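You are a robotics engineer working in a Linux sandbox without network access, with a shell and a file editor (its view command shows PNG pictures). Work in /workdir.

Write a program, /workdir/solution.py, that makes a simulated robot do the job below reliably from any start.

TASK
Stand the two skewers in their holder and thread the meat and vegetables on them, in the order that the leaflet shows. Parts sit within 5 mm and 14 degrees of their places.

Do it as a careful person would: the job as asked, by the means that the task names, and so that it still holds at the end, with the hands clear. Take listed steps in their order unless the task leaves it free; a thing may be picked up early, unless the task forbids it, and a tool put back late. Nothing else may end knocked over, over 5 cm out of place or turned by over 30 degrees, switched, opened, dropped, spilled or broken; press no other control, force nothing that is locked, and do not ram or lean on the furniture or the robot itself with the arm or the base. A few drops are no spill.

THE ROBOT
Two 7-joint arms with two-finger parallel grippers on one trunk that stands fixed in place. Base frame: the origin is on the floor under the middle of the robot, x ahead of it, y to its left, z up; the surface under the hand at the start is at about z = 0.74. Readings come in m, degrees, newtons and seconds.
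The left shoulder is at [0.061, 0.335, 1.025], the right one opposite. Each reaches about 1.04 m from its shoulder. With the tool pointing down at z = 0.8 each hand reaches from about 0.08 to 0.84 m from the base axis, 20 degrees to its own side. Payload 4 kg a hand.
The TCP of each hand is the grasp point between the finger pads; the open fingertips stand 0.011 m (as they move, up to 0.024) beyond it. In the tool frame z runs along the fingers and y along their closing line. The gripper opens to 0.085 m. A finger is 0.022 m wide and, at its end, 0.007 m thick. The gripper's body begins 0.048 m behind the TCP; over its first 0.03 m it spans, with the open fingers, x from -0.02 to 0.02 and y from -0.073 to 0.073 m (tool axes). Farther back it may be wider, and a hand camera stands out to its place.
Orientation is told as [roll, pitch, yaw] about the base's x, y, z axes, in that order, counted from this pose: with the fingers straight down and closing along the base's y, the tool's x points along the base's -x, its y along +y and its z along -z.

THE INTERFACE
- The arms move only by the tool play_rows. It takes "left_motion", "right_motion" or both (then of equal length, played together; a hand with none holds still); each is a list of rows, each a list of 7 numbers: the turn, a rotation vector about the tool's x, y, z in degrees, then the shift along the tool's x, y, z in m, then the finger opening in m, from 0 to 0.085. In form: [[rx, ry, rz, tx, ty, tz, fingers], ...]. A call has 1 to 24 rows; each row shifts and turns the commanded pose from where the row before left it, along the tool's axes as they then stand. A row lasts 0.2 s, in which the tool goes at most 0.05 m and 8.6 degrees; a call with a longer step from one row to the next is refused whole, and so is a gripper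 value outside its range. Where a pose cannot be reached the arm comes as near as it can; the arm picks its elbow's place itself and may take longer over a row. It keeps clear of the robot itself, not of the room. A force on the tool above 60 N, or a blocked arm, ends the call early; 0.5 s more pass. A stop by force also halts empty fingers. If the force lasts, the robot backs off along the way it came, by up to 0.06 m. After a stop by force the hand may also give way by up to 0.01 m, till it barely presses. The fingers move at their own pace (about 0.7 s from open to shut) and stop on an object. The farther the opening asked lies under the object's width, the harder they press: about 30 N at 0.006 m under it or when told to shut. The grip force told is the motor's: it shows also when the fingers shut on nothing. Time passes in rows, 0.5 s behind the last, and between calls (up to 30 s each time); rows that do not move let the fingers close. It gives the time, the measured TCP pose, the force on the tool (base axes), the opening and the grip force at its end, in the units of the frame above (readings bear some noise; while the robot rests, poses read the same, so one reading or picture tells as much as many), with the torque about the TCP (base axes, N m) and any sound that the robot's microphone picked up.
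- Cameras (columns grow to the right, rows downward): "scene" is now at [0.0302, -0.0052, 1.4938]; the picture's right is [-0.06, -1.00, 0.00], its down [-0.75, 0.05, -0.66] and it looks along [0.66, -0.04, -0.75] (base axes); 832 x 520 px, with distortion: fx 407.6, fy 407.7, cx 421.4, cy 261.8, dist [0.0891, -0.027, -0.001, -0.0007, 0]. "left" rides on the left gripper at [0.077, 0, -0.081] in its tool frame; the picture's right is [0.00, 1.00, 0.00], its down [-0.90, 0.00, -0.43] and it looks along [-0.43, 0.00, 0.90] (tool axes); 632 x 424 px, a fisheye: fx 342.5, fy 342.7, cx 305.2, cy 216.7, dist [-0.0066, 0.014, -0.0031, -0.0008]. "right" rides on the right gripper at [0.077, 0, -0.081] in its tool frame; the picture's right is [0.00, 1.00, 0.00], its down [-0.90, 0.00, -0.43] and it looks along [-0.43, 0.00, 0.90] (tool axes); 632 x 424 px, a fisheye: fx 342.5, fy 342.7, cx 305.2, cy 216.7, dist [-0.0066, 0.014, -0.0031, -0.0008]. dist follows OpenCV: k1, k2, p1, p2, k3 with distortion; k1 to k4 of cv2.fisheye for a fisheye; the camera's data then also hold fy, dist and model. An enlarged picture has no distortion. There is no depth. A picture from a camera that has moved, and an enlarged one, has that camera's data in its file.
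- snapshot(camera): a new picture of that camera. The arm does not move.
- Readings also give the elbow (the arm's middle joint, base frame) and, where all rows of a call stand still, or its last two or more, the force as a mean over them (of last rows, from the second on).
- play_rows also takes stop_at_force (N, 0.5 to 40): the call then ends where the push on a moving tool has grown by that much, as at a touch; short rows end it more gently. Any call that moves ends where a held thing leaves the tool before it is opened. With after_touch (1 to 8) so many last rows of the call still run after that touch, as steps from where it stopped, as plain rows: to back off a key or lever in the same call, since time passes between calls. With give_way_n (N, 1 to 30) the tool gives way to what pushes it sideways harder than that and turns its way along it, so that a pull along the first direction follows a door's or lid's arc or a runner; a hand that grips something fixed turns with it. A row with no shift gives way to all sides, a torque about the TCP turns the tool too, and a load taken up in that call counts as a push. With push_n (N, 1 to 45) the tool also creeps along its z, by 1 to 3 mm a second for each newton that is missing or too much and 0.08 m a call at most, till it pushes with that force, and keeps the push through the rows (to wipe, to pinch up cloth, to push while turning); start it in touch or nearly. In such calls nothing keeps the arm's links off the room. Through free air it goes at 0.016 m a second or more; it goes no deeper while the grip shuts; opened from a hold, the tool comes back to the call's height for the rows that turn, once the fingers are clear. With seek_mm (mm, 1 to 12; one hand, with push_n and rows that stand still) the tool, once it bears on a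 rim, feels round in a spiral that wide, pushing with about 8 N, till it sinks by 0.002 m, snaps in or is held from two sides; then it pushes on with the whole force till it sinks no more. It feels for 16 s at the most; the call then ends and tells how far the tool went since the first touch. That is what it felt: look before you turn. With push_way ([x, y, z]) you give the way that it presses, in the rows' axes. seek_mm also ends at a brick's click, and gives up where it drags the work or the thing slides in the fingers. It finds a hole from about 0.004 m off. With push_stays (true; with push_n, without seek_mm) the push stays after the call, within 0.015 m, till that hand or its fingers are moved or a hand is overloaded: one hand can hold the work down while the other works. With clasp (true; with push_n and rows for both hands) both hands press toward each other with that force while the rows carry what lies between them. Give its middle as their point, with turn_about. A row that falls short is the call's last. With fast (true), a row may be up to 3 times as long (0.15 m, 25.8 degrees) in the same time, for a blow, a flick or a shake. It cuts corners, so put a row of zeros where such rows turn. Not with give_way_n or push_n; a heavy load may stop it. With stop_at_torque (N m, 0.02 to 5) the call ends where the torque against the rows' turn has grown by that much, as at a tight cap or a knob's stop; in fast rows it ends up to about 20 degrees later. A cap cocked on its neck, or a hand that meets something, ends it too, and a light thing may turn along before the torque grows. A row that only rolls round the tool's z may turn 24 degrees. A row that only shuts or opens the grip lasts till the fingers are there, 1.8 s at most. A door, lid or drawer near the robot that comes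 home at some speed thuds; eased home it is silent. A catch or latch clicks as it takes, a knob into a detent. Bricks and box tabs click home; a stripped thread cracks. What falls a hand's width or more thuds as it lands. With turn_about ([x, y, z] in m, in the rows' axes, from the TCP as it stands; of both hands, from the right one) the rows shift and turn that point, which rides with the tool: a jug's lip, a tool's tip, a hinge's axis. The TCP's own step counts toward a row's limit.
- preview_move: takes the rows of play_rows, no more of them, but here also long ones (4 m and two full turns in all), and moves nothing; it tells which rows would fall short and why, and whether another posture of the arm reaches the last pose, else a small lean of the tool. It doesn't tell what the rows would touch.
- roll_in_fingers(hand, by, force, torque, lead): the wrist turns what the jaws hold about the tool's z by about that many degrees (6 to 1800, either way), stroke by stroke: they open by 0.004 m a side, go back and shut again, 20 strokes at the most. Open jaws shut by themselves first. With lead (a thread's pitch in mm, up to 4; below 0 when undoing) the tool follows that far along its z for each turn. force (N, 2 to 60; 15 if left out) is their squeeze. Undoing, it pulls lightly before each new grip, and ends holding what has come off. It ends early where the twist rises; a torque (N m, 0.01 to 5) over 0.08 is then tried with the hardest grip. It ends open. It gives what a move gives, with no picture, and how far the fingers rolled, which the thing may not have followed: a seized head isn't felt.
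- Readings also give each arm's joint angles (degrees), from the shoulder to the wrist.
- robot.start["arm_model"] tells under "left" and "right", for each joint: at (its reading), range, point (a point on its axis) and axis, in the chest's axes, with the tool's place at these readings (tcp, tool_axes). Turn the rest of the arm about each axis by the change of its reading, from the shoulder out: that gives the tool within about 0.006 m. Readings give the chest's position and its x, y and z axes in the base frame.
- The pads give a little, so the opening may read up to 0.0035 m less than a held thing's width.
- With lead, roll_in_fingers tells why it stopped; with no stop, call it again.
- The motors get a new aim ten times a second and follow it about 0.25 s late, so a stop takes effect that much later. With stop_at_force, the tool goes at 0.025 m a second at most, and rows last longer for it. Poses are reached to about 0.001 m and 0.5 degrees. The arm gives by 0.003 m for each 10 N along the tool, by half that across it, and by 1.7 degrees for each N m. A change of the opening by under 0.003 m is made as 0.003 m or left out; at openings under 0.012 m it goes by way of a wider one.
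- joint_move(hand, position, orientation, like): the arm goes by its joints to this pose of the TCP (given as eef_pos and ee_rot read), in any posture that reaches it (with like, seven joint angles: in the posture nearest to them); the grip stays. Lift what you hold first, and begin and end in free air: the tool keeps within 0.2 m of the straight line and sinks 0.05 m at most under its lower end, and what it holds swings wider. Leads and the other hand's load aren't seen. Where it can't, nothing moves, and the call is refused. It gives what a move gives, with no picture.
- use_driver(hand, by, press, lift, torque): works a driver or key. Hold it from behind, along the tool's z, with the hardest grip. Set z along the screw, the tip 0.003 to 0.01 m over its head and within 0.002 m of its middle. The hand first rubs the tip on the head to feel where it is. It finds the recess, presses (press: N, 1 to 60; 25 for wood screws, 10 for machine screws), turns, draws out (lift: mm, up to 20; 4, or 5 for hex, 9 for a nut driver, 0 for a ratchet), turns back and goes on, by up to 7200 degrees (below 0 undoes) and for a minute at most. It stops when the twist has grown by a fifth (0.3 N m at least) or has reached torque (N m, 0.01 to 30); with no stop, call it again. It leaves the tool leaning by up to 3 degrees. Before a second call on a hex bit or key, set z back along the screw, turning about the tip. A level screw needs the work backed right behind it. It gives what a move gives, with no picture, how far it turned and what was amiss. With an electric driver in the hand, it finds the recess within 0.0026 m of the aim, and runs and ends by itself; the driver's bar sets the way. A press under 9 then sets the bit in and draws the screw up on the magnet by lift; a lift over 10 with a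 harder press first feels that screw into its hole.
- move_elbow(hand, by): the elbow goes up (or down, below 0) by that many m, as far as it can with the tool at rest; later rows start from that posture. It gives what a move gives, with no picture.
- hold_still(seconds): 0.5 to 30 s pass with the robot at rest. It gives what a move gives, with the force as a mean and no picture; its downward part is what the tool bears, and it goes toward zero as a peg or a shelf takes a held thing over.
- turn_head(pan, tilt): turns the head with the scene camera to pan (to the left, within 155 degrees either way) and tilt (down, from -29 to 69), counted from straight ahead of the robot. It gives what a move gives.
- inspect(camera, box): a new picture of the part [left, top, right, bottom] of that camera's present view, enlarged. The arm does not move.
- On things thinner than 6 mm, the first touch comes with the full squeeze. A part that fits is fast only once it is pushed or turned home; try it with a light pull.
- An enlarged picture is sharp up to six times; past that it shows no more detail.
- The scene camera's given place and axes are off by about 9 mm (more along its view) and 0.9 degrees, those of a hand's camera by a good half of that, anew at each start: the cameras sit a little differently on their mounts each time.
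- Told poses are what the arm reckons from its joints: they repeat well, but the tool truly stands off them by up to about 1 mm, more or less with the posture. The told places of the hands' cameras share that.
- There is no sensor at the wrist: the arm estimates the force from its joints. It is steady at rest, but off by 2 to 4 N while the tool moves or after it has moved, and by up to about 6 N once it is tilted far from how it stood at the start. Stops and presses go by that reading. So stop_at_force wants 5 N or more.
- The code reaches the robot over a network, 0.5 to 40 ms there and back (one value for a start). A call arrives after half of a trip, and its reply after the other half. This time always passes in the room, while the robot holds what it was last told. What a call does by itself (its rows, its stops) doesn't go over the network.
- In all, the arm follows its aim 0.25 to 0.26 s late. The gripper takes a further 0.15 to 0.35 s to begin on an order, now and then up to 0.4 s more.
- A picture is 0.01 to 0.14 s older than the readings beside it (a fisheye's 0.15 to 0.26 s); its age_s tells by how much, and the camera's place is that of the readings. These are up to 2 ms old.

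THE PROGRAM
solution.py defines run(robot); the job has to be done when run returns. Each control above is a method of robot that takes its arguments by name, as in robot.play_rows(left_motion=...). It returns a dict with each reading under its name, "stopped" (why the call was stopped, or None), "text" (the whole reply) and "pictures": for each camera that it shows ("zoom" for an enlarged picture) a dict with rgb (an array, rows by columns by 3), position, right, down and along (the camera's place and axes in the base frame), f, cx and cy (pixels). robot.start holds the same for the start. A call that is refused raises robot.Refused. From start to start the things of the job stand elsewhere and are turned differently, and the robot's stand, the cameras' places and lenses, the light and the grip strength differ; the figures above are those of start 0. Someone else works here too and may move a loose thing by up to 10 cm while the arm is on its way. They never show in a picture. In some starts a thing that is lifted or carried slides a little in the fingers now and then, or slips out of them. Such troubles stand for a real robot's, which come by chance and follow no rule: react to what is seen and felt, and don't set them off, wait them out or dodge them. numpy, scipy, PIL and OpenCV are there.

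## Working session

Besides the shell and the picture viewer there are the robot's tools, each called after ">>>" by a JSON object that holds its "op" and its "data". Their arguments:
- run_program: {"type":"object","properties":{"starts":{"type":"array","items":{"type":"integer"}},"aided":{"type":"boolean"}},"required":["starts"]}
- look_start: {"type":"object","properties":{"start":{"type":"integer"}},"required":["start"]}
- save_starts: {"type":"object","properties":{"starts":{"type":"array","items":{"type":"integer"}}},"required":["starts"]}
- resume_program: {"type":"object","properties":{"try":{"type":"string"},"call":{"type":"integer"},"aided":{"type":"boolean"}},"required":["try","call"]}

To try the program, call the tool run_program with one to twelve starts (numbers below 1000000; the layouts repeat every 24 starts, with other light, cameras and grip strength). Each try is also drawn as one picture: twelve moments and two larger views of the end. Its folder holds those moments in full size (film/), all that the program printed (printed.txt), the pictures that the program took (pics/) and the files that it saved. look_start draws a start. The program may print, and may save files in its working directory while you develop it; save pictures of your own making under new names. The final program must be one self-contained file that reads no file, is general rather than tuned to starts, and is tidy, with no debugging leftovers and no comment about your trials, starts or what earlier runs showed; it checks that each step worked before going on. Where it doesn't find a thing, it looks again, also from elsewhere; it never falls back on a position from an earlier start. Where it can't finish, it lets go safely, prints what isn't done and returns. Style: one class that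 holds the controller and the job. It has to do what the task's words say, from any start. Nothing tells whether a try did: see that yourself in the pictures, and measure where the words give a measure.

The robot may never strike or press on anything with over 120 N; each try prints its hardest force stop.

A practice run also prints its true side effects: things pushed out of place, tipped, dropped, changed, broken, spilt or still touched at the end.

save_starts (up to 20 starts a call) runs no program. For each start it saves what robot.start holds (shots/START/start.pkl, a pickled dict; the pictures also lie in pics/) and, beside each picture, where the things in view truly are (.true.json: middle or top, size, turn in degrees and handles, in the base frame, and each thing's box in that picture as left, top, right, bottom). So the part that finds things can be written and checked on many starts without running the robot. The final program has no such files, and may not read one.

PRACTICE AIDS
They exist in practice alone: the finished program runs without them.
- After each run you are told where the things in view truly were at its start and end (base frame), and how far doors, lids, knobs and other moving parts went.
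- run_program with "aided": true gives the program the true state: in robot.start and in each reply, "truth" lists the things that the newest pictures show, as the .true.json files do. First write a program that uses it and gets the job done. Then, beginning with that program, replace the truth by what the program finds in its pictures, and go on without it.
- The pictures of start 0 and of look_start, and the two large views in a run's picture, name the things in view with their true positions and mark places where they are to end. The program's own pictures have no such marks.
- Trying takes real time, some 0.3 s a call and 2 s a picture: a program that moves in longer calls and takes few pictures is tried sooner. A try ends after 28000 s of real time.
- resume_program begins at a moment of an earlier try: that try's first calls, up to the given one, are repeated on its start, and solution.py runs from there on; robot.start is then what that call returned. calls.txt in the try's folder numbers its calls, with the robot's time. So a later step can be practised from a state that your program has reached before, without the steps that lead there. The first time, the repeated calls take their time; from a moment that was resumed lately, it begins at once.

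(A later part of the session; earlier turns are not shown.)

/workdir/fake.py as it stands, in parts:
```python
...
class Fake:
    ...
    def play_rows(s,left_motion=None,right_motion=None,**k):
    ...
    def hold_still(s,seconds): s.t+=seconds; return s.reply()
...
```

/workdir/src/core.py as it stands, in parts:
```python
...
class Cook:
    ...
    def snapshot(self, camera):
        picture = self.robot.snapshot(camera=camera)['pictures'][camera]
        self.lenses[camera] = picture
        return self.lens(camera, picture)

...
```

```bash
cd /workdir && for s in 0 1 4 7; do echo == $s; grep -v "   pic\|   elbow" runs/012_start$s/out.txt | awk '/> take|> stand/{if(l)print l; match($0,/kind=[a-z]*/); l=$1" "substr($0,RSTART+5,RLENGTH-5); if($3=="stand") l=$1" skewer"; on=1;next} on&&/fingers/{l=l" |"$(NF-2)" "$(NF-1)*1000" "$NF} on&&/left the tool/{l=l" LEFT"$5} on&&/ mv /{for(i=1;i<=NF;i++) if($i=="g"&&$(i+2)>1) l=l" g"$(i+2)} /> survey|> put|> recover/{on=0} END{print l}' | cut -c1-260; done
```

```text
== 0
71/112 tomato |(0.0430) 42.9 0.0 |(0.0343) 34.8 0.2 LEFT1 |0.0326) 32.4 0.1 |0.0309) 32.1 0.4 |0.0292) 30.8 4.6 g4.6
106/162 lamb |(0.0430) 42.9 0.0 |(0.0343) 34.8 0.1 |0.0326) 33.5 5.0 g5.4
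138/208 lamb |(0.0386) 38.9 0.1 |(0.0299) 30 0.0 |0.0282) 29.2 1.9 |0.0270) 28.9 4.0 LEFT4
163/244 lamb |(0.0386) 38.9 0.0 |(0.0299) 30 0.3 |0.0282) 29.2 3.3 |0.0275) 28.9 6.0 g4.2
210/313 lamb |(0.0430) 43.5 0.1
217/326 skewer |(0.0240) 24.3 0.1 |(0) 5.9 28.5 LEFT4
246/374 lamb |(0.0339) 33.5 0.1 |0.0322) 32.4 0.1 |0.0305) 30.8 0.2 |0.0288) 29.2 1.7 |0.0276) 28.4 10.8 g3.2
314/487 chicken |(0.0475) 47.3 0.2
322/501 skewer |(0.0850) 85.3 0.1 |(0.0240) 24.3 0.0 |(0) 5.9 28.7 g29.2 g28.6 g28.7 g29.0 g28.6 g28.8 g29.3 g28.7 |(0.0300) 30 0.0
== 1
72/119 lamb |(0.0386) 38.4 0.1 |(0.0299) 30.4 0.1 |0.0282) 29.2 0.9 |0.0267) 28.8 2.8 |0.0258) 28.8 5.0 g5.8
110/176 tomato |(0.0430) 43.2 0.1 |(0.0343) 34.4 0.0 |0.0326) 34 1.9 |0.0314) 33.6 3.9 g3.4
144/227 chicken |(0.0440) 44 0.2 |(0.0353) 37.2 3.2 |0.0346) 37.2 3.9 g4.3
170/262 skewer |(0.0850) 84.8 0.0 |(0.0240) 24 0.0 |(0) 6 21.9 g22.2 g21.8 g21.1 g21.6 g21.9 |(0.0300) 30 0.0
209/326 skewer |(0.0850) 85.2 0.1 |(0.0240) 24 0.0 |(0) 6 21.9 g21.5 g21.9 g21.7 g21.7 g21.4 g22.0 |(0.0300) 30 0.1
264/414 lamb |(0.0386) 38.8 0.1 |(0.0299) 30 0.0 |0.0282) 29.6 2.1 |0.0271) 29.2 3.2 |0.0264) 29.2 5.9 g6.3 g5.9 g5.5 g5.8 g5.3 g5.5 |(0.0466) 47.2 0.0
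323/518 chicken |(0.0394) 39.6 0.1 |(0.0307) 30.8 0.1 |0.0290) 30 1.3 |0.0276) 29.6 4.1 g3.2 g3.3 g3.2 g3.4 g2.9 g3.5 g3.5 g3.5 g3.7 |(0.0474) 47.2 0.1
376/626 onion |(0.0394) 39.2 0.1 |(0.0307) 31.2 0.0 |0.0290) 30 1.8 |0.0278) 30 3.9 g3.5 g3.3 g3.7 g3.2 g3.4 g3.4 g2.7 g3.4 g3.4 |(0.0474) 47.2 0.0
434/741 pepper |(0.0412) 41.2 0.0 |(0.0325) 33.2 0.0 |0.0308) 32 2.0 |0.0297) 32 3.5 |0.0290) 32 6.4 g6.0
470/807 pepper |(0.0412) 40.8 0.0 |(0.0325) 32.8 0.2 |0.0308) 32 1.6 |0.0295) 31.6 4.0 g4.1 g3.6 g3.5 g3.7 g3.7 g3.9 |(0.0492) 49.2 0.1
== 4
74/116 lamb |(0.0430) 42.8 0.1 |(0.0343) 34.7 0.1 |0.0326) 33.1 12.6 LEFT4 LEFTfell
100/152 pepper |(0.0412) 41.6 0.1 |(0.0325) 32.4 0.0 |0.0308) 32 3.5 |0.0302) 31.1 25.5 LEFT2 LEFTfell
128/194 lamb |(0.0430) 43.2 0.0 |(0.0343) 34.4 0.9 |0.0328) 34 3.4 |0.0321) 33.7 6.3 g3.1
162/243 lamb |(0.0430) 43.2 0.0 |(0.0343) 34.4 0.0 |0.0326) 33.7 3.0 |0.0318) 33.7 3.9 g4.4
198/294 pepper |(0.0412) 41.6 0.1 |(0.0325) 32.4 0.0 |0.0308) 32 2.5 |0.0298) 31.7 4.5 g4.4
231/341 skewer |(0.0850) 85.1 0.1 |(0.0240) 23.9 0.1 |(0) 5.9 26.4 g26.9 g27.1 g26.5 g27.0 g26.7 g26.8 g26.1 |(0.0300) 30.1 0.0
276/413 skewer |(0.0850) 85.1 0.1 |(0.0240) 24.5 0.0 |(0) 5.9 27.3 g26.3 g26.9 g26.5 g26.5 g26.4 |(0.0300) 30.1 0.1
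329/500 lamb |(0.0386) 38.9 0.0 |(0.0299) 30.1 0.0 |0.0282) 29.2 2.6 |0.0273) 29.2 3.7 |0.0267) 29.2 4.9 g4.5 g4.8 g4.8 g4.8 g4.8 g4.7 g4.5 g4.5 g4.9 |(0.0466) 46.4 0.0
396/624 chicken |(0.0461) 46.4 0.0 |(0.0374) 37.3 0.3 |0.0357) 36.7 2.9 |0.0349) 36.7 4.7 g4.7
445/713 chicken |(0.0394) 39.6 0.1 |(0.0307) 30.8 0.0 |0.0290) 30.1 2.7 |0.0281) 30.1 5.8 g5.9 g5.5 g5.7 g6.2 g5.6 g5.7 |(0.0474) 48.1 0.1
496/815 onion |(0.0394) 40 0.0 |(0.0307) 30.8 0.0 |0.0290) 30.1 2.3 |0.0280) 29.5 4.5 g4.9
531/871 onion |(0.0394) 40 0.0 |(0.0307) 31.1 0.1 |0.0290) 29.5 25.5 LEFT3
553/911 onion |(0.0394) 39.6 0.1 |(0.0307) 30.8 0.1 |0.0290) 30.1 1.5 |0.0277) 30.1 4.6 g4.5 g4.1 g4.4 g4.3 g4.5 g4.4 g4.2 g4.5 g4.5 |(0.0474) 47.2 0.1 |(0.0600) 59.9 0.0
608/1009 pepper |(0.0412) 41.2 0.1 |(0.0325) 32.4 0.2 LEFT1 |0.0308) 34.7 1.3 |0.0294) 31.7 6.6 g6.2 g6.6 g5.8 g6.3 g5.5 g6.0 |in 0 fingers
662/1098 pepper |(0.0398) 40 0.1 |(0.0311) 30.8 0.1 |0.0294) 30.4 1.0 |0.0279) 30.1 6.2 g6.6
703/1167 pepper |(0.0412) 40.9 0.0 |(0.0325) 32.8 0.0 |0.0308) 31.1 24.9 LEFT3
732/1217 pepper |(0.0412) 41.2 0.0 |(0.0325) 32 0.1 |0.0308) 30.8 23.6 LEFT2
757/1260 pepper |(0.0398) 40.3 0.1 |(0.0311) 31.1 0.1 |0.0294) 30.4 1.4 |0.0281) 30.1 4.2 g4.0
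797/1327 pepper |(0.0412) 41.2 0.0 |(0.0325) 32.4 0.0 |0.0308) 32 2.5 |0.0298) 30.4 25.8 LEFT2
822/1368 pepper |(0.0412) 41.2 0.1 |(0.0325) 32 0.1 LEFT1 |0.0308) 35.3 1.9 |0.0296) 32 3.2 |0.0289) 31.1 6.4 g6.7
863/1430 pepper |(0.0412) 41.6 0.0 |(0.0325) 32.4 0.1 |0.0308) 32 2.4 |0.0298) 32 4.1 g4.1 g4.8 g4.4 g4.3 g4.2 g4.6 |in 0 fingers
919/1519 pepper |(0.0412) 41.2 0.0 |(0.0325) 32.4 0.1 LEFT1 |0.0308) 32 2.5 |0.0298) 32 4.1 g4.4 g4.3 g3.7 g4.6 g4.3 g4.5 |in 0 fingers
967/1602 pepper |(0.0412) 40.9 0.0 |(0.0325) 32.8 0.2 LEFT1 |0.0308) 34.4 1.8 |0.0296) 31.7 4.2 g4.1 g4.9 g5.1 g4.3 g4.5 g4.6 |in 0 fingers
1017/1686 pepper |(0.0412) 41.2 0.1 |(0.0325) 32.4 0.0 |0.0308) 31.7 9.5 LEFT3
1044/1731 pepper |(0.0398) 40 0.2 |(0.0311) 30.8 0.1 |0.0294) 30.4 0.1 |0.0277) 29.5 5.9 g5.9
1084/1794 pepper |(0.0412) 41.2 0.0 |(0.0325) 32.4 0.0 |0.0308) 30.8 24.5 LEFT4
1116/1835 pepper |(0.0412) 40.9 0.1 |(0.0325) 32.8 0.1 |0.0308) 31.1 24.8 LEFT3
== 7
77/115 onion |(0.0416) 42.3 0.1 |(0.0329) 33.2 0.2 |0.0312) 32 2.5 |0.0302) 32 6.2 g6.9
110/165 lamb |(0.0430) 42.8 0.0 |(0.0343) 34.8 0.0 LEFT1 |0.0326) 34.8 2.2 LEFT1 |0.0315) 32 2.2 |0.0305) 31.6 10.0 LEFT4
139/208 lamb |(0.0430) 43.2 0.1 |(0.0343) 34.4 0.1 |0.0326) 33.5 4.2 g3.7
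167/253 chicken |(0.0440) 44 0.1 |(0.0353) 37.2 4.9 g4.9
198/299 lamb |(0.0386) 39.2 0.1 |(0.0299) 30 0.1 |0.0282) 29.1 1.6 |0.0269) 28.8 5.1 g4.6
225/339 skewer |(0.0850) 85.3 0.1 |(0.0240) 23.6 0.1 |(0) 6 36.5 g36.5 g36.6 g35.6 g36.3 g36.4 g36.5 g36.3 g36.1 |(0.0300) 30 0.1
274/416 skewer |(0.0850) 85.3 0.1 |(0.0240) 24.4 0.2 |(0) 6 36.7 g36.3 g36.0 g36.6 g36.2 g36.6 g37.0 g36.4 g36.4 g36.2 g36.2 g36.5 g36.5 g36.4 g36.5 g36.4 g36.4 g35.7 |(0.0300) 30 0.0
352/541 lamb |(0.0386) 39.2 0.1 |(0.0299) 30 0.1 |0.0282) 29.6 2.9 |0.0274) 29.1 8.0 LEFT4
394/608 lamb |(0.0386) 38.8 0.0 |(0.0299) 30 0.0 |0.0282) 29.1 3.4 |0.0275) 28.8 6.5 g6.1 g7.0 g6.4 g6.5 g6.3 g5.8 g6.3 g6.3 |(0.0466) 46.7 0.0 |(0.0600) 60 0.1
461/732 chicken |(0.0394) 40 0.0 |(0.0307) 30.8 0.1 |0.0290) 30.4 2.0 |0.0279) 30 4.8 g4.3 LEFTin
508/817 chicken |(0.0461) 46 0.1 |(0.0374) 38 0.1 LEFT1 |0.0357) 38 0.0 |0.0340) 36 8.4 g8.7
566/900 chicken |(0.0394) 39.2 0.1 |(0.0307) 31.2 0.0 LEFT1 |0.0290) 30.4 0.6 |0.0274) 29.6 6.9 g6.8 g6.8 g7.0 g6.5 g6.8 g7.2 g6.8 g7.3 g6.5 |(0.0474) 48 0.1 |(0.0600) 60 0.0
```

```bash
cd /workdir && grep -v "   pic\|   elbow" runs/012_start4/out.txt | sed 's/ err \[[^]]*\] q \[[^]]*\] ey [-0-9.]*//' | cut -c1-220 | sed -n '28,75p'; awk '$2>70 && $2<115' runs/012_start4/calls.txt
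```

```text
   {kind=lamb centre=[668.7 -130.0 758.0] flat=False tilt=15 yaw=131} TRUE [0.669, -0.13, 0.757] err [-0.3 -0.0 1.0] yaw -49.0 tilt 16
74/114 > plan_move {kind=lamb centre=[668.7 -130.0 758.0] flat=False tilt=15 yaw=131} left
  116 -> ({hand=left pose=[664.7 -130.3 772.2|221 10 15] width=0.0340 hold=0.0088 put_tilt=3.2545 cost=0.4897}, [649.0 139.5 781.9|225 0 3])
74/116 > take {kind=lamb centre=[668.7 -130.0 758.0] flat=False tilt=15 yaw=131} {hand=left pose=[664.7 -130.3 772.2|221 10 15] width=0.0340 hold=0.0088 put_tilt=3.2545 cost=0.4897}
   mv 78 r 1 [670.0 -530.1 1050.0|180 0 22] g 85.1 0.1 
   fingers l (0.0430) 0.0428 0.1
   mv 83 l 1 [659.7 -124.5 816.5|221 10 15] g 42.8 0.0 
   mv 86 l 1 [664.7 -130.6 772.2|221 10 15] g 42.8 0.0 
   fingers l (0.0343) 0.0347 0.1
   fingers l (0.0375, 0.0326) 0.0331 12.6
   !! ['stopped in row 4 (left hand): the held thing left the tool; the commanded pose is now the measured one'] F [-0.5, -1.0, -0.1]
TROUBLE the left arm fell short: stopped in row 4 (left hand): the held thing left the tool; the commanded pose is now the measured one
90/134 > recover
what the left hand carried slipped out
91/135 > survey skewer
   mv 94 l 1 [670.0 329.9 1050.0|180 0 22] g 33.1 0.1 
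   stripes 0.11 0.63
   stripes 0.01 0.85
   la[ 674 -128] la[ 811 -132] la[628 256] ch[703 213] ch[668 339] ch[750  83] pe[ 745 -137] pe[ 702 -333] on[ 641 -513] to[ 736 -408] ({middle=[558.9 -20.1 758.0] way=[14.5 -999.9 0.0]}, {middle=[606.7 -16.3 758.0] way=
94/142 > examine {kind=pepper centre=[745.3 -136.9 756.0]}
   mv 98 r 1 [679.7 -103.1 864.7|196 26 4] g 85.1 0.1 
   mv 100 r 1 [656.7 -191.2 836.3|196 -17 30] g 85.1 0.1 
   {kind=pepper centre=[744.4 -136.8 756.0] flat=True tilt=0 yaw=21} TRUE [0.744, -0.137, 0.756] err [0.4 0.2 -0.0] yaw -159.0 tilt 0
100/151 > plan_move {kind=pepper centre=[744.4 -136.8 756.0] flat=True tilt=0 yaw=21} right
  152 -> ({hand=right pose=[744.4 -136.8 771.7|201 -0 0] width=0.0322 hold=0.0080 put_tilt=0.0000 cost=0.7816}, [610.8 -340.5 778.9|95 0 0])
100/152 > take {kind=pepper centre=[744.4 -136.8 756.0] flat=True tilt=0 yaw=21} {hand=right pose=[744.4 -136.8 771.7|201 -0 0] width=0.0322 hold=0.0080 put_tilt=0.0000 cost=0.7816}
   fingers r (0.0412) 0.0416 0.1
   mv 105 r 1 [744.4 -136.8 816.7|201 -0 0] g 41.6 0.1 
   mv 108 r 1 [744.4 -137.2 771.7|201 -0 0] g 41.6 0.0 
   fingers r (0.0325) 0.0324 0.0
   fingers r (0.0357, 0.0308) 0.032 3.5
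   fingers r (0.0340, 0.0302) 0.0311 25.5
   !! ['stopped in row 2 (right hand): the held thing left the tool; the commanded pose is now the measured one'] F [1.5, 1.6, -1.2]
TROUBLE the right arm fell short: stopped in row 2 (right hand): the held thing left the tool; the commanded pose is now the measured one
116/175 > recover
what the right hand carried slipped out
118/176 > survey skewer
   mv 121 r 1 [670.0 -530.1 1050.0|180 0 22] g 30.4 0.1 
   stripes 0.12 0.63
   stripes 0.01 0.85
   la[ 673 -128] la[ 811 -132] la[628 256] ch[703 213] ch[668 339] ch[750  83] pe[ 746 -137] pe[ 702 -333] on[ 641 -513] to[ 736 -408] ({middle=[558.9 -20.1 758.0] way=[14.5 -999.9 0.0]}, {middle=[606.7 -16.4 758.0] way=
121/182 > examine {kind=lamb centre=[810.7 -132.1 754.0]}
   fingers r (0.0850) 0.0851 0.0
   mv 126 r 1 [716.9 -119.1 845.0|195 24 22] g 85.1 0.0 
   mv 128 r 1 [752.2 -200.0 850.1|195 -26 14] g 85.1 0.1 
   {kind=lamb centre=[807.1 -132.5 754.0] flat=True tilt=0 yaw=76} TRUE [0.807, -0.132, 0.754] err [0.1 -0.5 0.0] yaw 76.0 tilt 0
128/193 > plan_move {kind=lamb centre=[807.1 -132.5 754.0] flat=True tilt=0 yaw=76} left
  194 -> ({hand=right pose=[801.0 -131.0 767.8|166 -0 30] width=0.0340 hold=0.0084 put_tilt=30.0000 cost=0.8368}, [624.9 -322.5 781.0|200 0 30])
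45 71.4 s play_rows
46 71.4 s inspect
47 73.8 s play_rows
48 73.9 s inspect
49 78.0 s play_rows
50 79.3 s play_rows
51 82.7 s play_rows
52 82.7 s inspect
53 85.5 s play_rows
54 86.5 s play_rows
55 87.7 s play_rows
56 88.6 s play_rows
57 89.6 s play_rows
58 90.8 s play_rows
59 94.2 s play_rows
60 94.2 s inspect
61 94.2 s inspect
62 97.9 s play_rows
63 97.9 s inspect
64 100.4 s play_rows
65 100.4 s inspect
66 103.1 s play_rows
67 105.4 s play_rows
68 105.5 s inspect
69 108.3 s play_rows
70 109.4 s play_rows
71 110.7 s play_rows
72 111.8 s play_rows
73 113.0 s play_rows
```

```bash
cd /workdir && cat > solution.py <<'E'
import numpy as np
from scipy.spatial.transform import Rotation
def run(robot):
    n=robot.start; h='left'
    def show(tag,n): print(tag,'t %.2f w %.1f F %.1f z %.4f'%(n['t'],n[h+'_grip_width']*1e3,n[h+'_grip_force'],n[h+'_eef_pos'][2]),n[h+'_wrist_force'],n['stopped'])
    def lamb():
        r=robot.snapshot(camera=h); print([ (t['centre'],t['yaw'],t['tilt'],t.get('size')) for t in r['truth'] if 'lamb' in t['name'] and abs(t['centre'][0]-.67)<.03 and abs(t['centre'][1]+.13)<.03])
    show('start',n)
    for i in range(5): n=robot.hold_still(seconds=.5); show('still',n)
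    lamb()
    R=Rotation.from_euler('xyz',n[h+'_ee_rot'],degrees=True).as_matrix()@np.diag([-1.,1,-1])
    up=np.array([0,0,1.])@R
    for i in range(8):
        n=robot.play_rows(left_motion=[[0,0,0,*(up*.006),.0326]]); show('lift',n); lamb()
E
```

```text
(no output)
```

>>> {"op": "resume_program", "data": {"try": "012_start4", "call": 56, "aided": true}}

```text
start 4: the program ran to its end; ended at 100 s after 22 calls; force stops 0; side effects: sk lamb2 is still touched; picture: runs/013_start4/film.png
truly, at the start (base frame, m): beech-handled skewer middle [0.556, -0.103, 0.759], turned 180.0 degrees; beech-handled skewer middle [0.604, -0.103, 0.759], turned -180.0 degrees; lamb cube middle [0.669, -0.13, 0.757], turned -49.0 degrees; onion chunk middle [0.636, -0.51, 0.754], turned 106.0 degrees; lamb cube middle [0.628, 0.256, 0.766], turned 10.0 degrees; pepper chunk middle [0.744, -0.137, 0.756], turned -159.0 degrees; lamb cube middle [0.807, -0.132, 0.754], turned 76.0 degrees; chicken cube middle [0.667, 0.337, 0.765], turned 1.0 degrees; pepper chunk middle [0.701, -0.333, 0.762], turned 52.0 degrees; chicken cube middle [0.746, 0.083, 0.755], turned 11.0 degrees; small tomato middle [0.733, -0.407, 0.766], turned -123.0 degrees; chicken cube middle [0.7, 0.213, 0.765], turned 47.0 degrees; blue prep board middle [0.667, -0.378, 0.746], turned -104.0 degrees; white prep board middle [0.66, 0.219, 0.746], turned -81.0 degrees
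truly, at the end (base frame, m): beech-handled skewer middle [0.556, -0.103, 0.759], turned 180.0 degrees; beech-handled skewer middle [0.604, -0.103, 0.759], turned -180.0 degrees; lamb cube middle [0.669, -0.131, 0.805], turned -49.0 degrees; onion chunk middle [0.636, -0.51, 0.754], turned 106.0 degrees; lamb cube middle [0.628, 0.256, 0.766], turned 10.0 degrees; pepper chunk middle [0.744, -0.137, 0.756], turned -159.0 degrees; lamb cube middle [0.807, -0.132, 0.754], turned 76.0 degrees; chicken cube middle [0.667, 0.337, 0.765], turned 1.0 degrees; pepper chunk middle [0.701, -0.333, 0.762], turned 52.0 degrees; chicken cube middle [0.746, 0.083, 0.755], turned 11.0 degrees; small tomato middle [0.733, -0.407, 0.766], turned -123.0 degrees; chicken cube middle [0.7, 0.213, 0.765], turned 47.0 degrees; blue prep board middle [0.667, -0.378, 0.746], turned -104.0 degrees; skewer leaflet middle [0.973, -0.123, 0.873], turned -85.0 degrees; white prep board middle [0.66, 0.219, 0.746], turned -81.0 degrees
start t 88.60 w 33.1 F 12.0 z 0.7723 [-1.7, -0.9, 0.8] None
still t 89.70 w 39.2 F 2.3 z 0.7724 [-1.5, -1.0, 0.6] None
still t 90.70 w 32.4 F 23.1 z 0.7725 [-1.5, -1.0, 0.6] None
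still t 91.70 w 32.4 F 24.2 z 0.7727 [-2.4, -0.9, 1.7] None
still t 92.70 w 34.0 F 7.6 z 0.7716 [-3.1, -1.3, -0.4] None
still t 93.80 w 41.9 F 0.1 z 0.7717 [-3.1, -1.2, -0.4] None
[([0.669, -0.131, 0.757], -49.0, 17, [0.035, 0.03, 0.028])]
lift t 94.40 w 34.0 F 3.4 z 0.7775 [-3.4, -1.2, 0.7] stopped in row 1 (left hand): the held thing left the tool; the commanded pose is now the measured one
[([0.669, -0.131, 0.763], -49.0, 16, [0.035, 0.03, 0.028])]
lift t 95.20 w 34.0 F 3.1 z 0.7828 [-1.2, -0.2, -0.1] None
[([0.669, -0.13, 0.769], -49.0, 16, [0.035, 0.03, 0.028])]
lift t 96.00 w 34.0 F 3.1 z 0.7895 [-1.5, -0.8, -1.2] None
[([0.669, -0.131, 0.775], -49.0, 16, [0.035, 0.03, 0.028])]
lift t 96.70 w 34.0 F 2.7 z 0.7957 [-1.3, -1.5, 0.0] None
[([0.669, -0.131, 0.781], -49.0, 16, [0.035, 0.03, 0.028])]
lift t 97.50 w 34.0 F 3.1 z 0.8010 [-0.8, -1.1, -2.0] None
[([0.669, -0.13, 0.787], -49.0, 16, [0.035, 0.03, 0.028])]
lift t 98.30 w 34.0 F 2.9 z 0.8077 [-0.7, -0.2, -0.2] None
[([0.669, -0.13, 0.793], -49.0, 16, [0.035, 0.03, 0.028])]
lift t 99.00 w 34.0 F 2.7 z 0.8129 [-1.2, -1.9, -2.3] None
[([0.669, -0.13, 0.798], -49.0, 16, [0.035, 0.03, 0.028])]
lift t 99.80 w 34.0 F 3.0 z 0.8197 [-1.5, -0.7, -1.4] None
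[([0.669, -0.131, 0.805], -49.0, 16, [0.035, 0.03, 0.028])]
```

```bash
cd /workdir && for s in 7 1; do grep -v "   pic\|   elbow" runs/012_start$s/out.txt | sed 's/ err \[[^]]*\] q \[[^]]*\] ey [-0-9.]*//' | cut -c1-200 | grep -m1 -A9 "> take"; awk '$2>74 && $2<95' runs/012_start$s/calls.txt | tr '\n' ';'; echo; done
cat > solution.py <<'E'
import numpy as np
def run(robot):
    n=robot.start; h='left' if n['left_eef_pos'][2]<.85 else 'right'
    w=n[h+'_grip_width']; w=.0322 if w>.0405 else .0296
    def f(o,k=1): return robot.play_rows(**{h+'_motion':[[0,0,0,0,0,0,o]]*k})
    def s(n): return '%.1f/%.1f%s'%(n[h+'_grip_width']*1e3,n[h+'_grip_force'],'!' if n['stopped'] else '')
    for d in (2.5,2.5,3,3,2,2,3.5,3.5,1.5,1.5,4,1,.5,0,5,2.5):
        f(w+.009); t=n['t']
        n=f(w-d/1e3); L=[s(n)]
        for i in range(4): n=robot.hold_still(seconds=.5); L.append(s(n))
        print('d',d,*L)
E
```

```text
77/115 > take {kind=onion centre=[659.9 -224.5 749.0] flat=True tilt=0 yaw=89} {hand=right pose=[659.9 -224.5 765.6|179 -0 0] width=0.0326 hold=0.0070 put_tilt=0.0000 cost=0.3750}
   fingers r (0.0416) 0.0423 0.1
   mv 82 r 1 [659.9 -224.5 810.6|179 -0 0] g 42.3 0.1 
   mv 84 r 1 [659.9 -224.2 765.6|179 -0 0] g 42.3 0.2 
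   fingers r (0.0329) 0.0332 0.2
   fingers r (0.0361, 0.0312) 0.032 2.5
   fingers r (0.0344, 0.0302) 0.032 6.2
   mv 91 r 1 [659.9 -224.2 810.6|179 -0 0] g 32.0 6.9 
91/134 > put right [649.5 19.9 778.8|200 0 0]
   mv 93 r 1 [649.5 19.9 823.8|200 0 0] g 32.0 5.7 
48 74.6 s play_rows;49 74.6 s inspect;50 77.0 s play_rows;51 77.0 s inspect;52 79.8 s play_rows;53 81.7 s play_rows;54 81.7 s inspect;55 84.5 s play_rows;56 85.5 s play_rows;57 86.8 s play_rows;58 87.8 s play_rows;59 89.1 s play_rows;60 90.0 s play_rows;61 91.3 s play_rows;62 93.4 s play_rows;
72/119 > take {kind=lamb centre=[665.2 -35.8 756.9] flat=False tilt=15 yaw=-10} {hand=left pose=[661.9 -35.8 769.3|171 -2 15] width=0.0296 hold=0.0110 put_tilt=0.4299 cost=0.1230}
   fingers l (0.0386) 0.0384 0.1
   mv 77 l 1 [661.5 -37.7 814.3|171 -2 15] g 38.4 0.2 
   mv 80 l 1 [661.8 -36.4 769.3|171 -2 15] g 38.4 0.1 
   fingers l (0.0299) 0.0304 0.1
   fingers l (0.0331, 0.0282) 0.0292 0.9
   fingers l (0.0314, 0.0267) 0.0288 2.8
   fingers l (0.0299, 0.0258) 0.0288 5.0
   mv 89 l 1 [661.5 -38.3 814.3|171 -2 15] g 28.8 5.8 
89/141 > put left [649.0 169.7 780.1|315 0 0]
50 75.4 s play_rows;51 77.3 s play_rows;52 77.3 s inspect;53 80.1 s play_rows;54 81.2 s play_rows;55 82.4 s play_rows;56 83.5 s play_rows;57 84.7 s play_rows;58 85.8 s play_rows;59 86.5 s play_rows;60 87.7 s play_rows;61 89.0 s play_rows;62 93.9 s play_rows;
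```

>>> {"op": "resume_program", "data": {"try": "012_start4", "call": 69}}

```text
start 4: the program ran to its end; ended at 209 s after 96 calls; force stops 0; side effects: sk pepper1 is still touched; picture: runs/014_start4/film.png
truly, at the start (base frame, m): beech-handled skewer middle [0.556, -0.103, 0.759], turned 180.0 degrees; beech-handled skewer middle [0.604, -0.103, 0.759], turned -180.0 degrees; lamb cube middle [0.669, -0.13, 0.757], turned -49.0 degrees; onion chunk middle [0.636, -0.51, 0.754], turned 106.0 degrees; lamb cube middle [0.628, 0.256, 0.766], turned 10.0 degrees; pepper chunk middle [0.744, -0.137, 0.756], turned -159.0 degrees; lamb cube middle [0.807, -0.132, 0.754], turned 76.0 degrees; chicken cube middle [0.667, 0.337, 0.765], turned 1.0 degrees; pepper chunk middle [0.701, -0.333, 0.762], turned 52.0 degrees; chicken cube middle [0.746, 0.083, 0.755], turned 11.0 degrees; small tomato middle [0.733, -0.407, 0.766], turned -123.0 degrees; chicken cube middle [0.7, 0.213, 0.765], turned 47.0 degrees; blue prep board middle [0.667, -0.378, 0.746], turned -104.0 degrees; white prep board middle [0.66, 0.219, 0.746], turned -81.0 degrees
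truly, at the end (base frame, m): beech-handled skewer middle [0.556, -0.103, 0.759], turned 180.0 degrees; beech-handled skewer middle [0.604, -0.103, 0.759], turned -180.0 degrees; lamb cube middle [0.668, -0.127, 0.757], turned -52.0 degrees; onion chunk middle [0.636, -0.51, 0.754], turned 106.0 degrees; lamb cube middle [0.628, 0.256, 0.766], turned 10.0 degrees; pepper chunk middle [0.745, -0.137, 0.756], turned -159.0 degrees; lamb cube middle [0.807, -0.132, 0.754], turned 76.0 degrees; chicken cube middle [0.667, 0.337, 0.765], turned 1.0 degrees; pepper chunk middle [0.701, -0.333, 0.762], turned 52.0 degrees; chicken cube middle [0.746, 0.083, 0.755], turned 11.0 degrees; small tomato middle [0.733, -0.407, 0.766], turned -123.0 degrees; chicken cube middle [0.7, 0.213, 0.765], turned 47.0 degrees; skewer leaflet middle [0.973, -0.123, 0.873], turned -85.0 degrees; blue prep board middle [0.667, -0.378, 0.746], turned -104.0 degrees; white prep board middle [0.66, 0.219, 0.746], turned -81.0 degrees
d 2.5 31.7/5.0 31.7/4.3 31.7/4.8 31.7/4.5 31.7/4.4
d 2.5 31.7/6.3 31.7/6.3 31.7/6.4 31.7/6.5 31.7/5.6
d 3 31.7/5.0 31.7/4.9 31.7/5.2 31.7/5.6 31.7/5.2
d 3 31.7/5.8 31.7/5.4 31.7/5.4 31.7/5.5 31.7/5.1
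d 2 32.0/3.7 32.0/3.7 32.0/3.3 32.0/4.1 32.0/4.1
d 2 32.0/3.1 32.0/3.0 32.0/3.1 32.0/3.1 32.0/3.4
d 3.5 31.7/7.5 31.7/8.0 31.7/7.2 31.7/7.5 31.7/7.7
d 3.5 31.7/7.7 31.7/7.8 31.7/7.4 31.7/7.8 31.7/7.7
d 1.5 32.0/2.5 32.0/2.3 32.0/2.2 32.0/1.7 32.0/3.0
d 1.5 32.0/2.5 32.0/3.5 32.0/2.1 32.0/2.2 32.0/2.6
d 4 31.1/10.8 31.7/10.7 31.1/10.8 31.7/10.7 31.1/10.8
d 1 32.0/1.4 32.0/1.7 32.0/1.3 32.0/1.7 32.0/1.6
d 0.5 32.4/0.8 32.4/0.8 32.4/0.9 32.4/0.3 32.4/1.0
d 0 32.4/0.8 32.4/0.2 32.4/0.1 32.4/0.6 32.4/0.2
d 5 31.1/13.2 31.1/12.6 31.7/13.0 31.1/12.1 31.7/12.4
d 2.5 31.7/6.2 31.7/6.3 31.7/5.9 31.7/6.1 31.7/5.8
```

```bash
cd /workdir && cat > solution.py <<'E'
import numpy as np
def run(robot):
    n=robot.start; h='left' if n['left_eef_pos'][2]<.85 else 'right'
    w=n[h+'_grip_width']; w=.0326 if w>.0405 else .0296
    def f(o,k=1): return robot.play_rows(**{h+'_motion':[[0,0,0,0,0,0,o]]*k})
    def s(n): return '%.1f/%.1f%s'%(n[h+'_grip_width']*1e3,n[h+'_grip_force'],'!' if n['stopped'] else '')
    for wide in (9,9,6):
      for d in (-.3,.3,.7,1.1,1.5,1.9,2.3,2.7,3.1,3.5):
        o=f(w+wide/1e3); t=n['t']
        n=f(w-d/1e3); L=[s(o),'|',s(n)]
        n=robot.hold_still(seconds=.5); L.append(s(n))
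        n=f(w-d/1e3,3); L.append(s(n))
        print(wide,'d',d,*L)
E
```

```text
(no output)
```

>>> {"op": "resume_program", "data": {"try": "012_start7", "call": 55}}

```text
start 7: the program ran to its end; ended at 215 s after 120 calls; force stops 0; side effects: sk onion0 is still touched; picture: runs/015_start7/film.png
truly, at the start (base frame, m): beech-handled skewer middle [0.556, -0.203, 0.759], turned 180.0 degrees; beech-handled skewer middle [0.604, -0.203, 0.759], turned -180.0 degrees; lamb cube middle [0.734, -0.227, 0.76], turned 24.0 degrees; onion chunk middle [0.661, -0.224, 0.749], turned -92.0 degrees; lamb cube middle [0.766, -0.063, 0.754], turned -80.0 degrees; pepper chunk middle [0.535, -0.547, 0.762], turned 77.0 degrees; lamb cube middle [0.583, -0.052, 0.754], turned 90.0 degrees; chicken cube middle [0.774, -0.166, 0.756], turned -131.0 degrees; pepper chunk middle [0.571, -0.606, 0.762], turned 86.0 degrees; chicken cube middle [0.605, 0.24, 0.757], turned 5.0 degrees; small tomato middle [0.814, -0.645, 0.756], turned -42.0 degrees; chicken cube middle [0.824, 0.197, 0.758], turned -8.0 degrees; white prep board middle [0.69, 0.111, 0.746], turned -84.0 degrees; blue prep board middle [0.657, -0.519, 0.746], turned -99.0 degrees
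truly, at the end (base frame, m): beech-handled skewer middle [0.556, -0.203, 0.759], turned 180.0 degrees; beech-handled skewer middle [0.604, -0.203, 0.759], turned -180.0 degrees; lamb cube middle [0.734, -0.227, 0.76], turned 24.0 degrees; onion chunk middle [0.661, -0.225, 0.749], turned -91.0 degrees; lamb cube middle [0.766, -0.063, 0.754], turned -80.0 degrees; pepper chunk middle [0.535, -0.547, 0.762], turned 77.0 degrees; lamb cube middle [0.583, -0.052, 0.754], turned 90.0 degrees; chicken cube middle [0.774, -0.166, 0.756], turned -131.0 degrees; pepper chunk middle [0.571, -0.606, 0.762], turned 86.0 degrees; chicken cube middle [0.605, 0.24, 0.757], turned 5.0 degrees; small tomato middle [0.814, -0.645, 0.756], turned -42.0 degrees; chicken cube middle [0.824, 0.197, 0.758], turned -8.0 degrees; blue prep board middle [0.657, -0.519, 0.746], turned -99.0 degrees; skewer leaflet middle [0.971, -0.258, 0.873], turned -96.0 degrees; white prep board middle [0.69, 0.111, 0.746], turned -84.0 degrees
9 d -0.3 42.3/0.1 | 33.2/0.1 33.2/0.0 33.2/0.0
9 d 0.3 41.3/0.0 | 32.4/1.0 32.4/0.7 32.4/0.0
9 d 0.7 41.6/0.0 | 32.4/0.0 32.4/0.1 32.4/0.1
9 d 1.1 41.6/0.0 | 32.4/2.5 32.4/2.4 32.4/2.8
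9 d 1.5 42.0/0.0 | 32.0/3.6 32.0/3.3 32.0/3.1
9 d 1.9 42.0/0.1 | 31.6/14.1 32.0/3.9 32.0/5.5
9 d 2.3 41.6/0.1 | 31.6/9.2 31.6/9.1 31.6/9.7
9 d 2.7 41.6/0.0 | 31.6/9.0 31.6/9.5 31.6/9.7
9 d 3.1 41.3/0.0 | 31.6/12.6 31.6/12.1 31.6/12.7
9 d 3.5 41.3/0.1 | 31.6/12.5 31.6/12.9 31.6/12.4
9 d -0.3 42.0/0.2 | 33.2/0.0 33.2/0.1 33.2/0.0
9 d 0.3 42.0/0.1 | 32.4/0.9 32.4/1.9 32.4/1.7
9 d 0.7 41.3/0.0 | 32.4/0.5 32.4/0.2 32.4/0.3
9 d 1.1 41.6/0.0 | 32.4/2.2 32.4/2.5 32.4/2.3
9 d 1.5 42.0/0.0 | 32.0/3.0 32.0/3.4 32.0/3.6
9 d 1.9 42.0/0.0 | 31.2/0.1! 32.0/5.2 32.0/3.9
9 d 2.3 42.0/0.0 | 32.0/6.3 32.0/6.4 32.0/6.8
9 d 2.7 41.6/0.1 | 32.0/7.3 32.0/7.1 32.0/7.6
9 d 3.1 41.6/0.1 | 31.6/13.0 31.6/13.0 31.6/12.8
9 d 3.5 42.0/0.0 | 31.6/13.1 31.6/12.9 31.6/12.9
6 d -0.3 39.2/0.1 | 33.2/0.0 33.2/0.0 33.2/0.0
6 d 0.3 39.2/0.0 | 32.4/0.7 32.4/1.1 32.4/0.9
6 d 0.7 38.4/0.0 | 32.4/0.4 32.4/0.3 32.4/0.1
6 d 1.1 38.4/0.0 | 32.4/2.3 32.4/2.6 32.4/2.6
6 d 1.5 39.2/0.0 | 32.0/3.3 32.0/3.4 32.0/2.3
6 d 1.9 39.2/0.0 | 32.0/2.4 32.0/4.7 32.0/4.9
6 d 2.3 38.8/0.1 | 31.6/9.3 31.6/8.9 31.6/9.4
6 d 2.7 38.4/0.1 | 31.6/11.5 31.6/11.6 31.6/11.5
6 d 3.1 38.4/0.1 | 31.6/10.4 31.6/10.5 31.6/10.8
6 d 3.5 38.4/0.1 | 31.6/13.1 31.6/13.2 31.6/12.9
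```

>>> {"op": "resume_program", "data": {"try": "012_start1", "call": 53}}

```text
start 1: the program ran to its end; ended at 209 s after 120 calls; force stops 0; side effects: sk lamb2 is still touched; picture: runs/016_start1/film.png
truly, at the start (base frame, m): beech-handled skewer middle [0.556, -0.053, 0.759], turned 180.0 degrees; beech-handled skewer middle [0.604, -0.053, 0.759], turned -180.0 degrees; lamb cube middle [0.666, -0.036, 0.757], turned -9.0 degrees; onion chunk middle [0.504, -0.185, 0.749], turned 142.0 degrees; lamb cube middle [0.75, 0.182, 0.766], turned 56.0 degrees; pepper chunk middle [0.598, -0.254, 0.755], turned -84.0 degrees; lamb cube middle [0.694, 0.245, 0.766], turned 115.0 degrees; chicken cube middle [0.685, 0.392, 0.754], turned -2.0 degrees; pepper chunk middle [0.775, -0.341, 0.762], turned -165.0 degrees; chicken cube middle [0.815, 0.091, 0.754], turned 75.0 degrees; small tomato middle [0.757, -0.095, 0.76], turned -167.0 degrees; chicken cube middle [0.628, 0.103, 0.758], turned 91.0 degrees; white prep board middle [0.685, 0.24, 0.746], turned -90.0 degrees
truly, at the end (base frame, m): beech-handled skewer middle [0.556, -0.053, 0.759], turned 180.0 degrees; beech-handled skewer middle [0.604, -0.053, 0.759], turned -180.0 degrees; lamb cube middle [0.666, -0.037, 0.757], turned -14.0 degrees; onion chunk middle [0.504, -0.185, 0.749], turned 142.0 degrees; lamb cube middle [0.75, 0.182, 0.766], turned 56.0 degrees; pepper chunk middle [0.598, -0.254, 0.755], turned -84.0 degrees; lamb cube middle [0.694, 0.245, 0.766], turned 115.0 degrees; chicken cube middle [0.685, 0.392, 0.754], turned -2.0 degrees; pepper chunk middle [0.775, -0.341, 0.762], turned -165.0 degrees; chicken cube middle [0.815, 0.091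, 0.754], turned 75.0 degrees; small tomato middle [0.757, -0.095, 0.76], turned -167.0 degrees; chicken cube middle [0.628, 0.103, 0.758], turned 91.0 degrees; white prep board middle [0.685, 0.24, 0.746], turned -90.0 degrees; skewer leaflet middle [0.958, -0.044, 0.873], turned -88.0 degrees; blue prep board middle [0.661, -0.38, 0.746], turned -83.0 degrees
9 d -0.3 38.4/0.1 | 30.4/0.1 30.4/0.0 30.4/0.1
9 d 0.3 38.4/0.0 | 29.6/0.2 29.6/0.0 29.6/0.1
9 d 0.7 38.4/0.1 | 29.6/0.0 29.6/0.1 29.6/0.1
9 d 1.1 38.4/0.1 | 29.2/0.5 29.2/0.2 29.2/1.1
9 d 1.5 38.8/0.0 | 29.2/1.7 29.2/1.2 29.2/1.4
9 d 1.9 38.8/0.1 | 28.8/1.4 28.8/1.8 28.8/1.7
9 d 2.3 38.4/0.1 | 28.8/2.3 28.8/2.1 28.8/2.2
9 d 2.7 38.4/0.0 | 28.8/2.6 28.4/3.2 28.4/3.2
9 d 3.1 39.2/0.1 | 28.4/4.5 28.4/5.1 28.4/5.4
9 d 3.5 38.8/0.0 | 28.4/4.2 28.4/4.1 28.4/4.3
9 d -0.3 38.8/0.1 | 29.6/0.1 29.6/0.0 29.6/0.0
9 d 0.3 38.8/0.0 | 29.6/0.0 29.6/0.0 29.6/0.0
9 d 0.7 38.8/0.1 | 29.2/0.5 29.2/0.0 29.2/0.3
9 d 1.1 38.8/0.1 | 29.2/0.3 29.2/0.1 29.2/0.1
9 d 1.5 39.2/0.0 | 28.8/1.3 28.8/0.8 28.8/0.9
9 d 1.9 38.8/0.2 | 28.8/1.6 28.8/1.8 28.8/1.9
9 d 2.3 38.4/0.1 | 28.8/2.0 28.8/1.5 28.8/1.8
9 d 2.7 38.4/0.0 | 28.0/7.6 29.2/2.3 28.4/2.4!
9 d 3.1 38.8/0.1 | 28.8/2.5 28.8/2.6 28.8/2.5
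9 d 3.5 39.2/0.1 | 28.4/3.7 28.4/3.7 28.4/4.0
6 d -0.3 36.0/0.1 | 30.0/0.1 30.0/0.1 30.0/0.0
6 d 0.3 36.0/0.1 | 29.2/0.5 29.2/0.4 29.2/0.4
6 d 0.7 36.0/0.0 | 29.2/0.0 29.2/0.1 29.2/0.1
6 d 1.1 36.0/0.1 | 28.8/0.8 28.8/1.2 28.8/1.4
6 d 1.5 35.6/0.1 | 29.2/0.1 29.2/0.8 29.2/0.5
6 d 1.9 36.0/0.0 | 28.8/1.5 28.8/1.5 28.8/1.1
6 d 2.3 35.6/0.0 | 28.8/2.2 28.8/1.3 28.8/1.9
6 d 2.7 35.6/0.0 | 28.4/3.5 28.4/3.7 28.4/3.1
6 d 3.1 36.0/0.1 | 28.4/4.5 28.4/4.3 28.4/5.1
6 d 3.5 35.6/0.0 | 28.4/5.1 28.4/4.8 28.4/4.9
```

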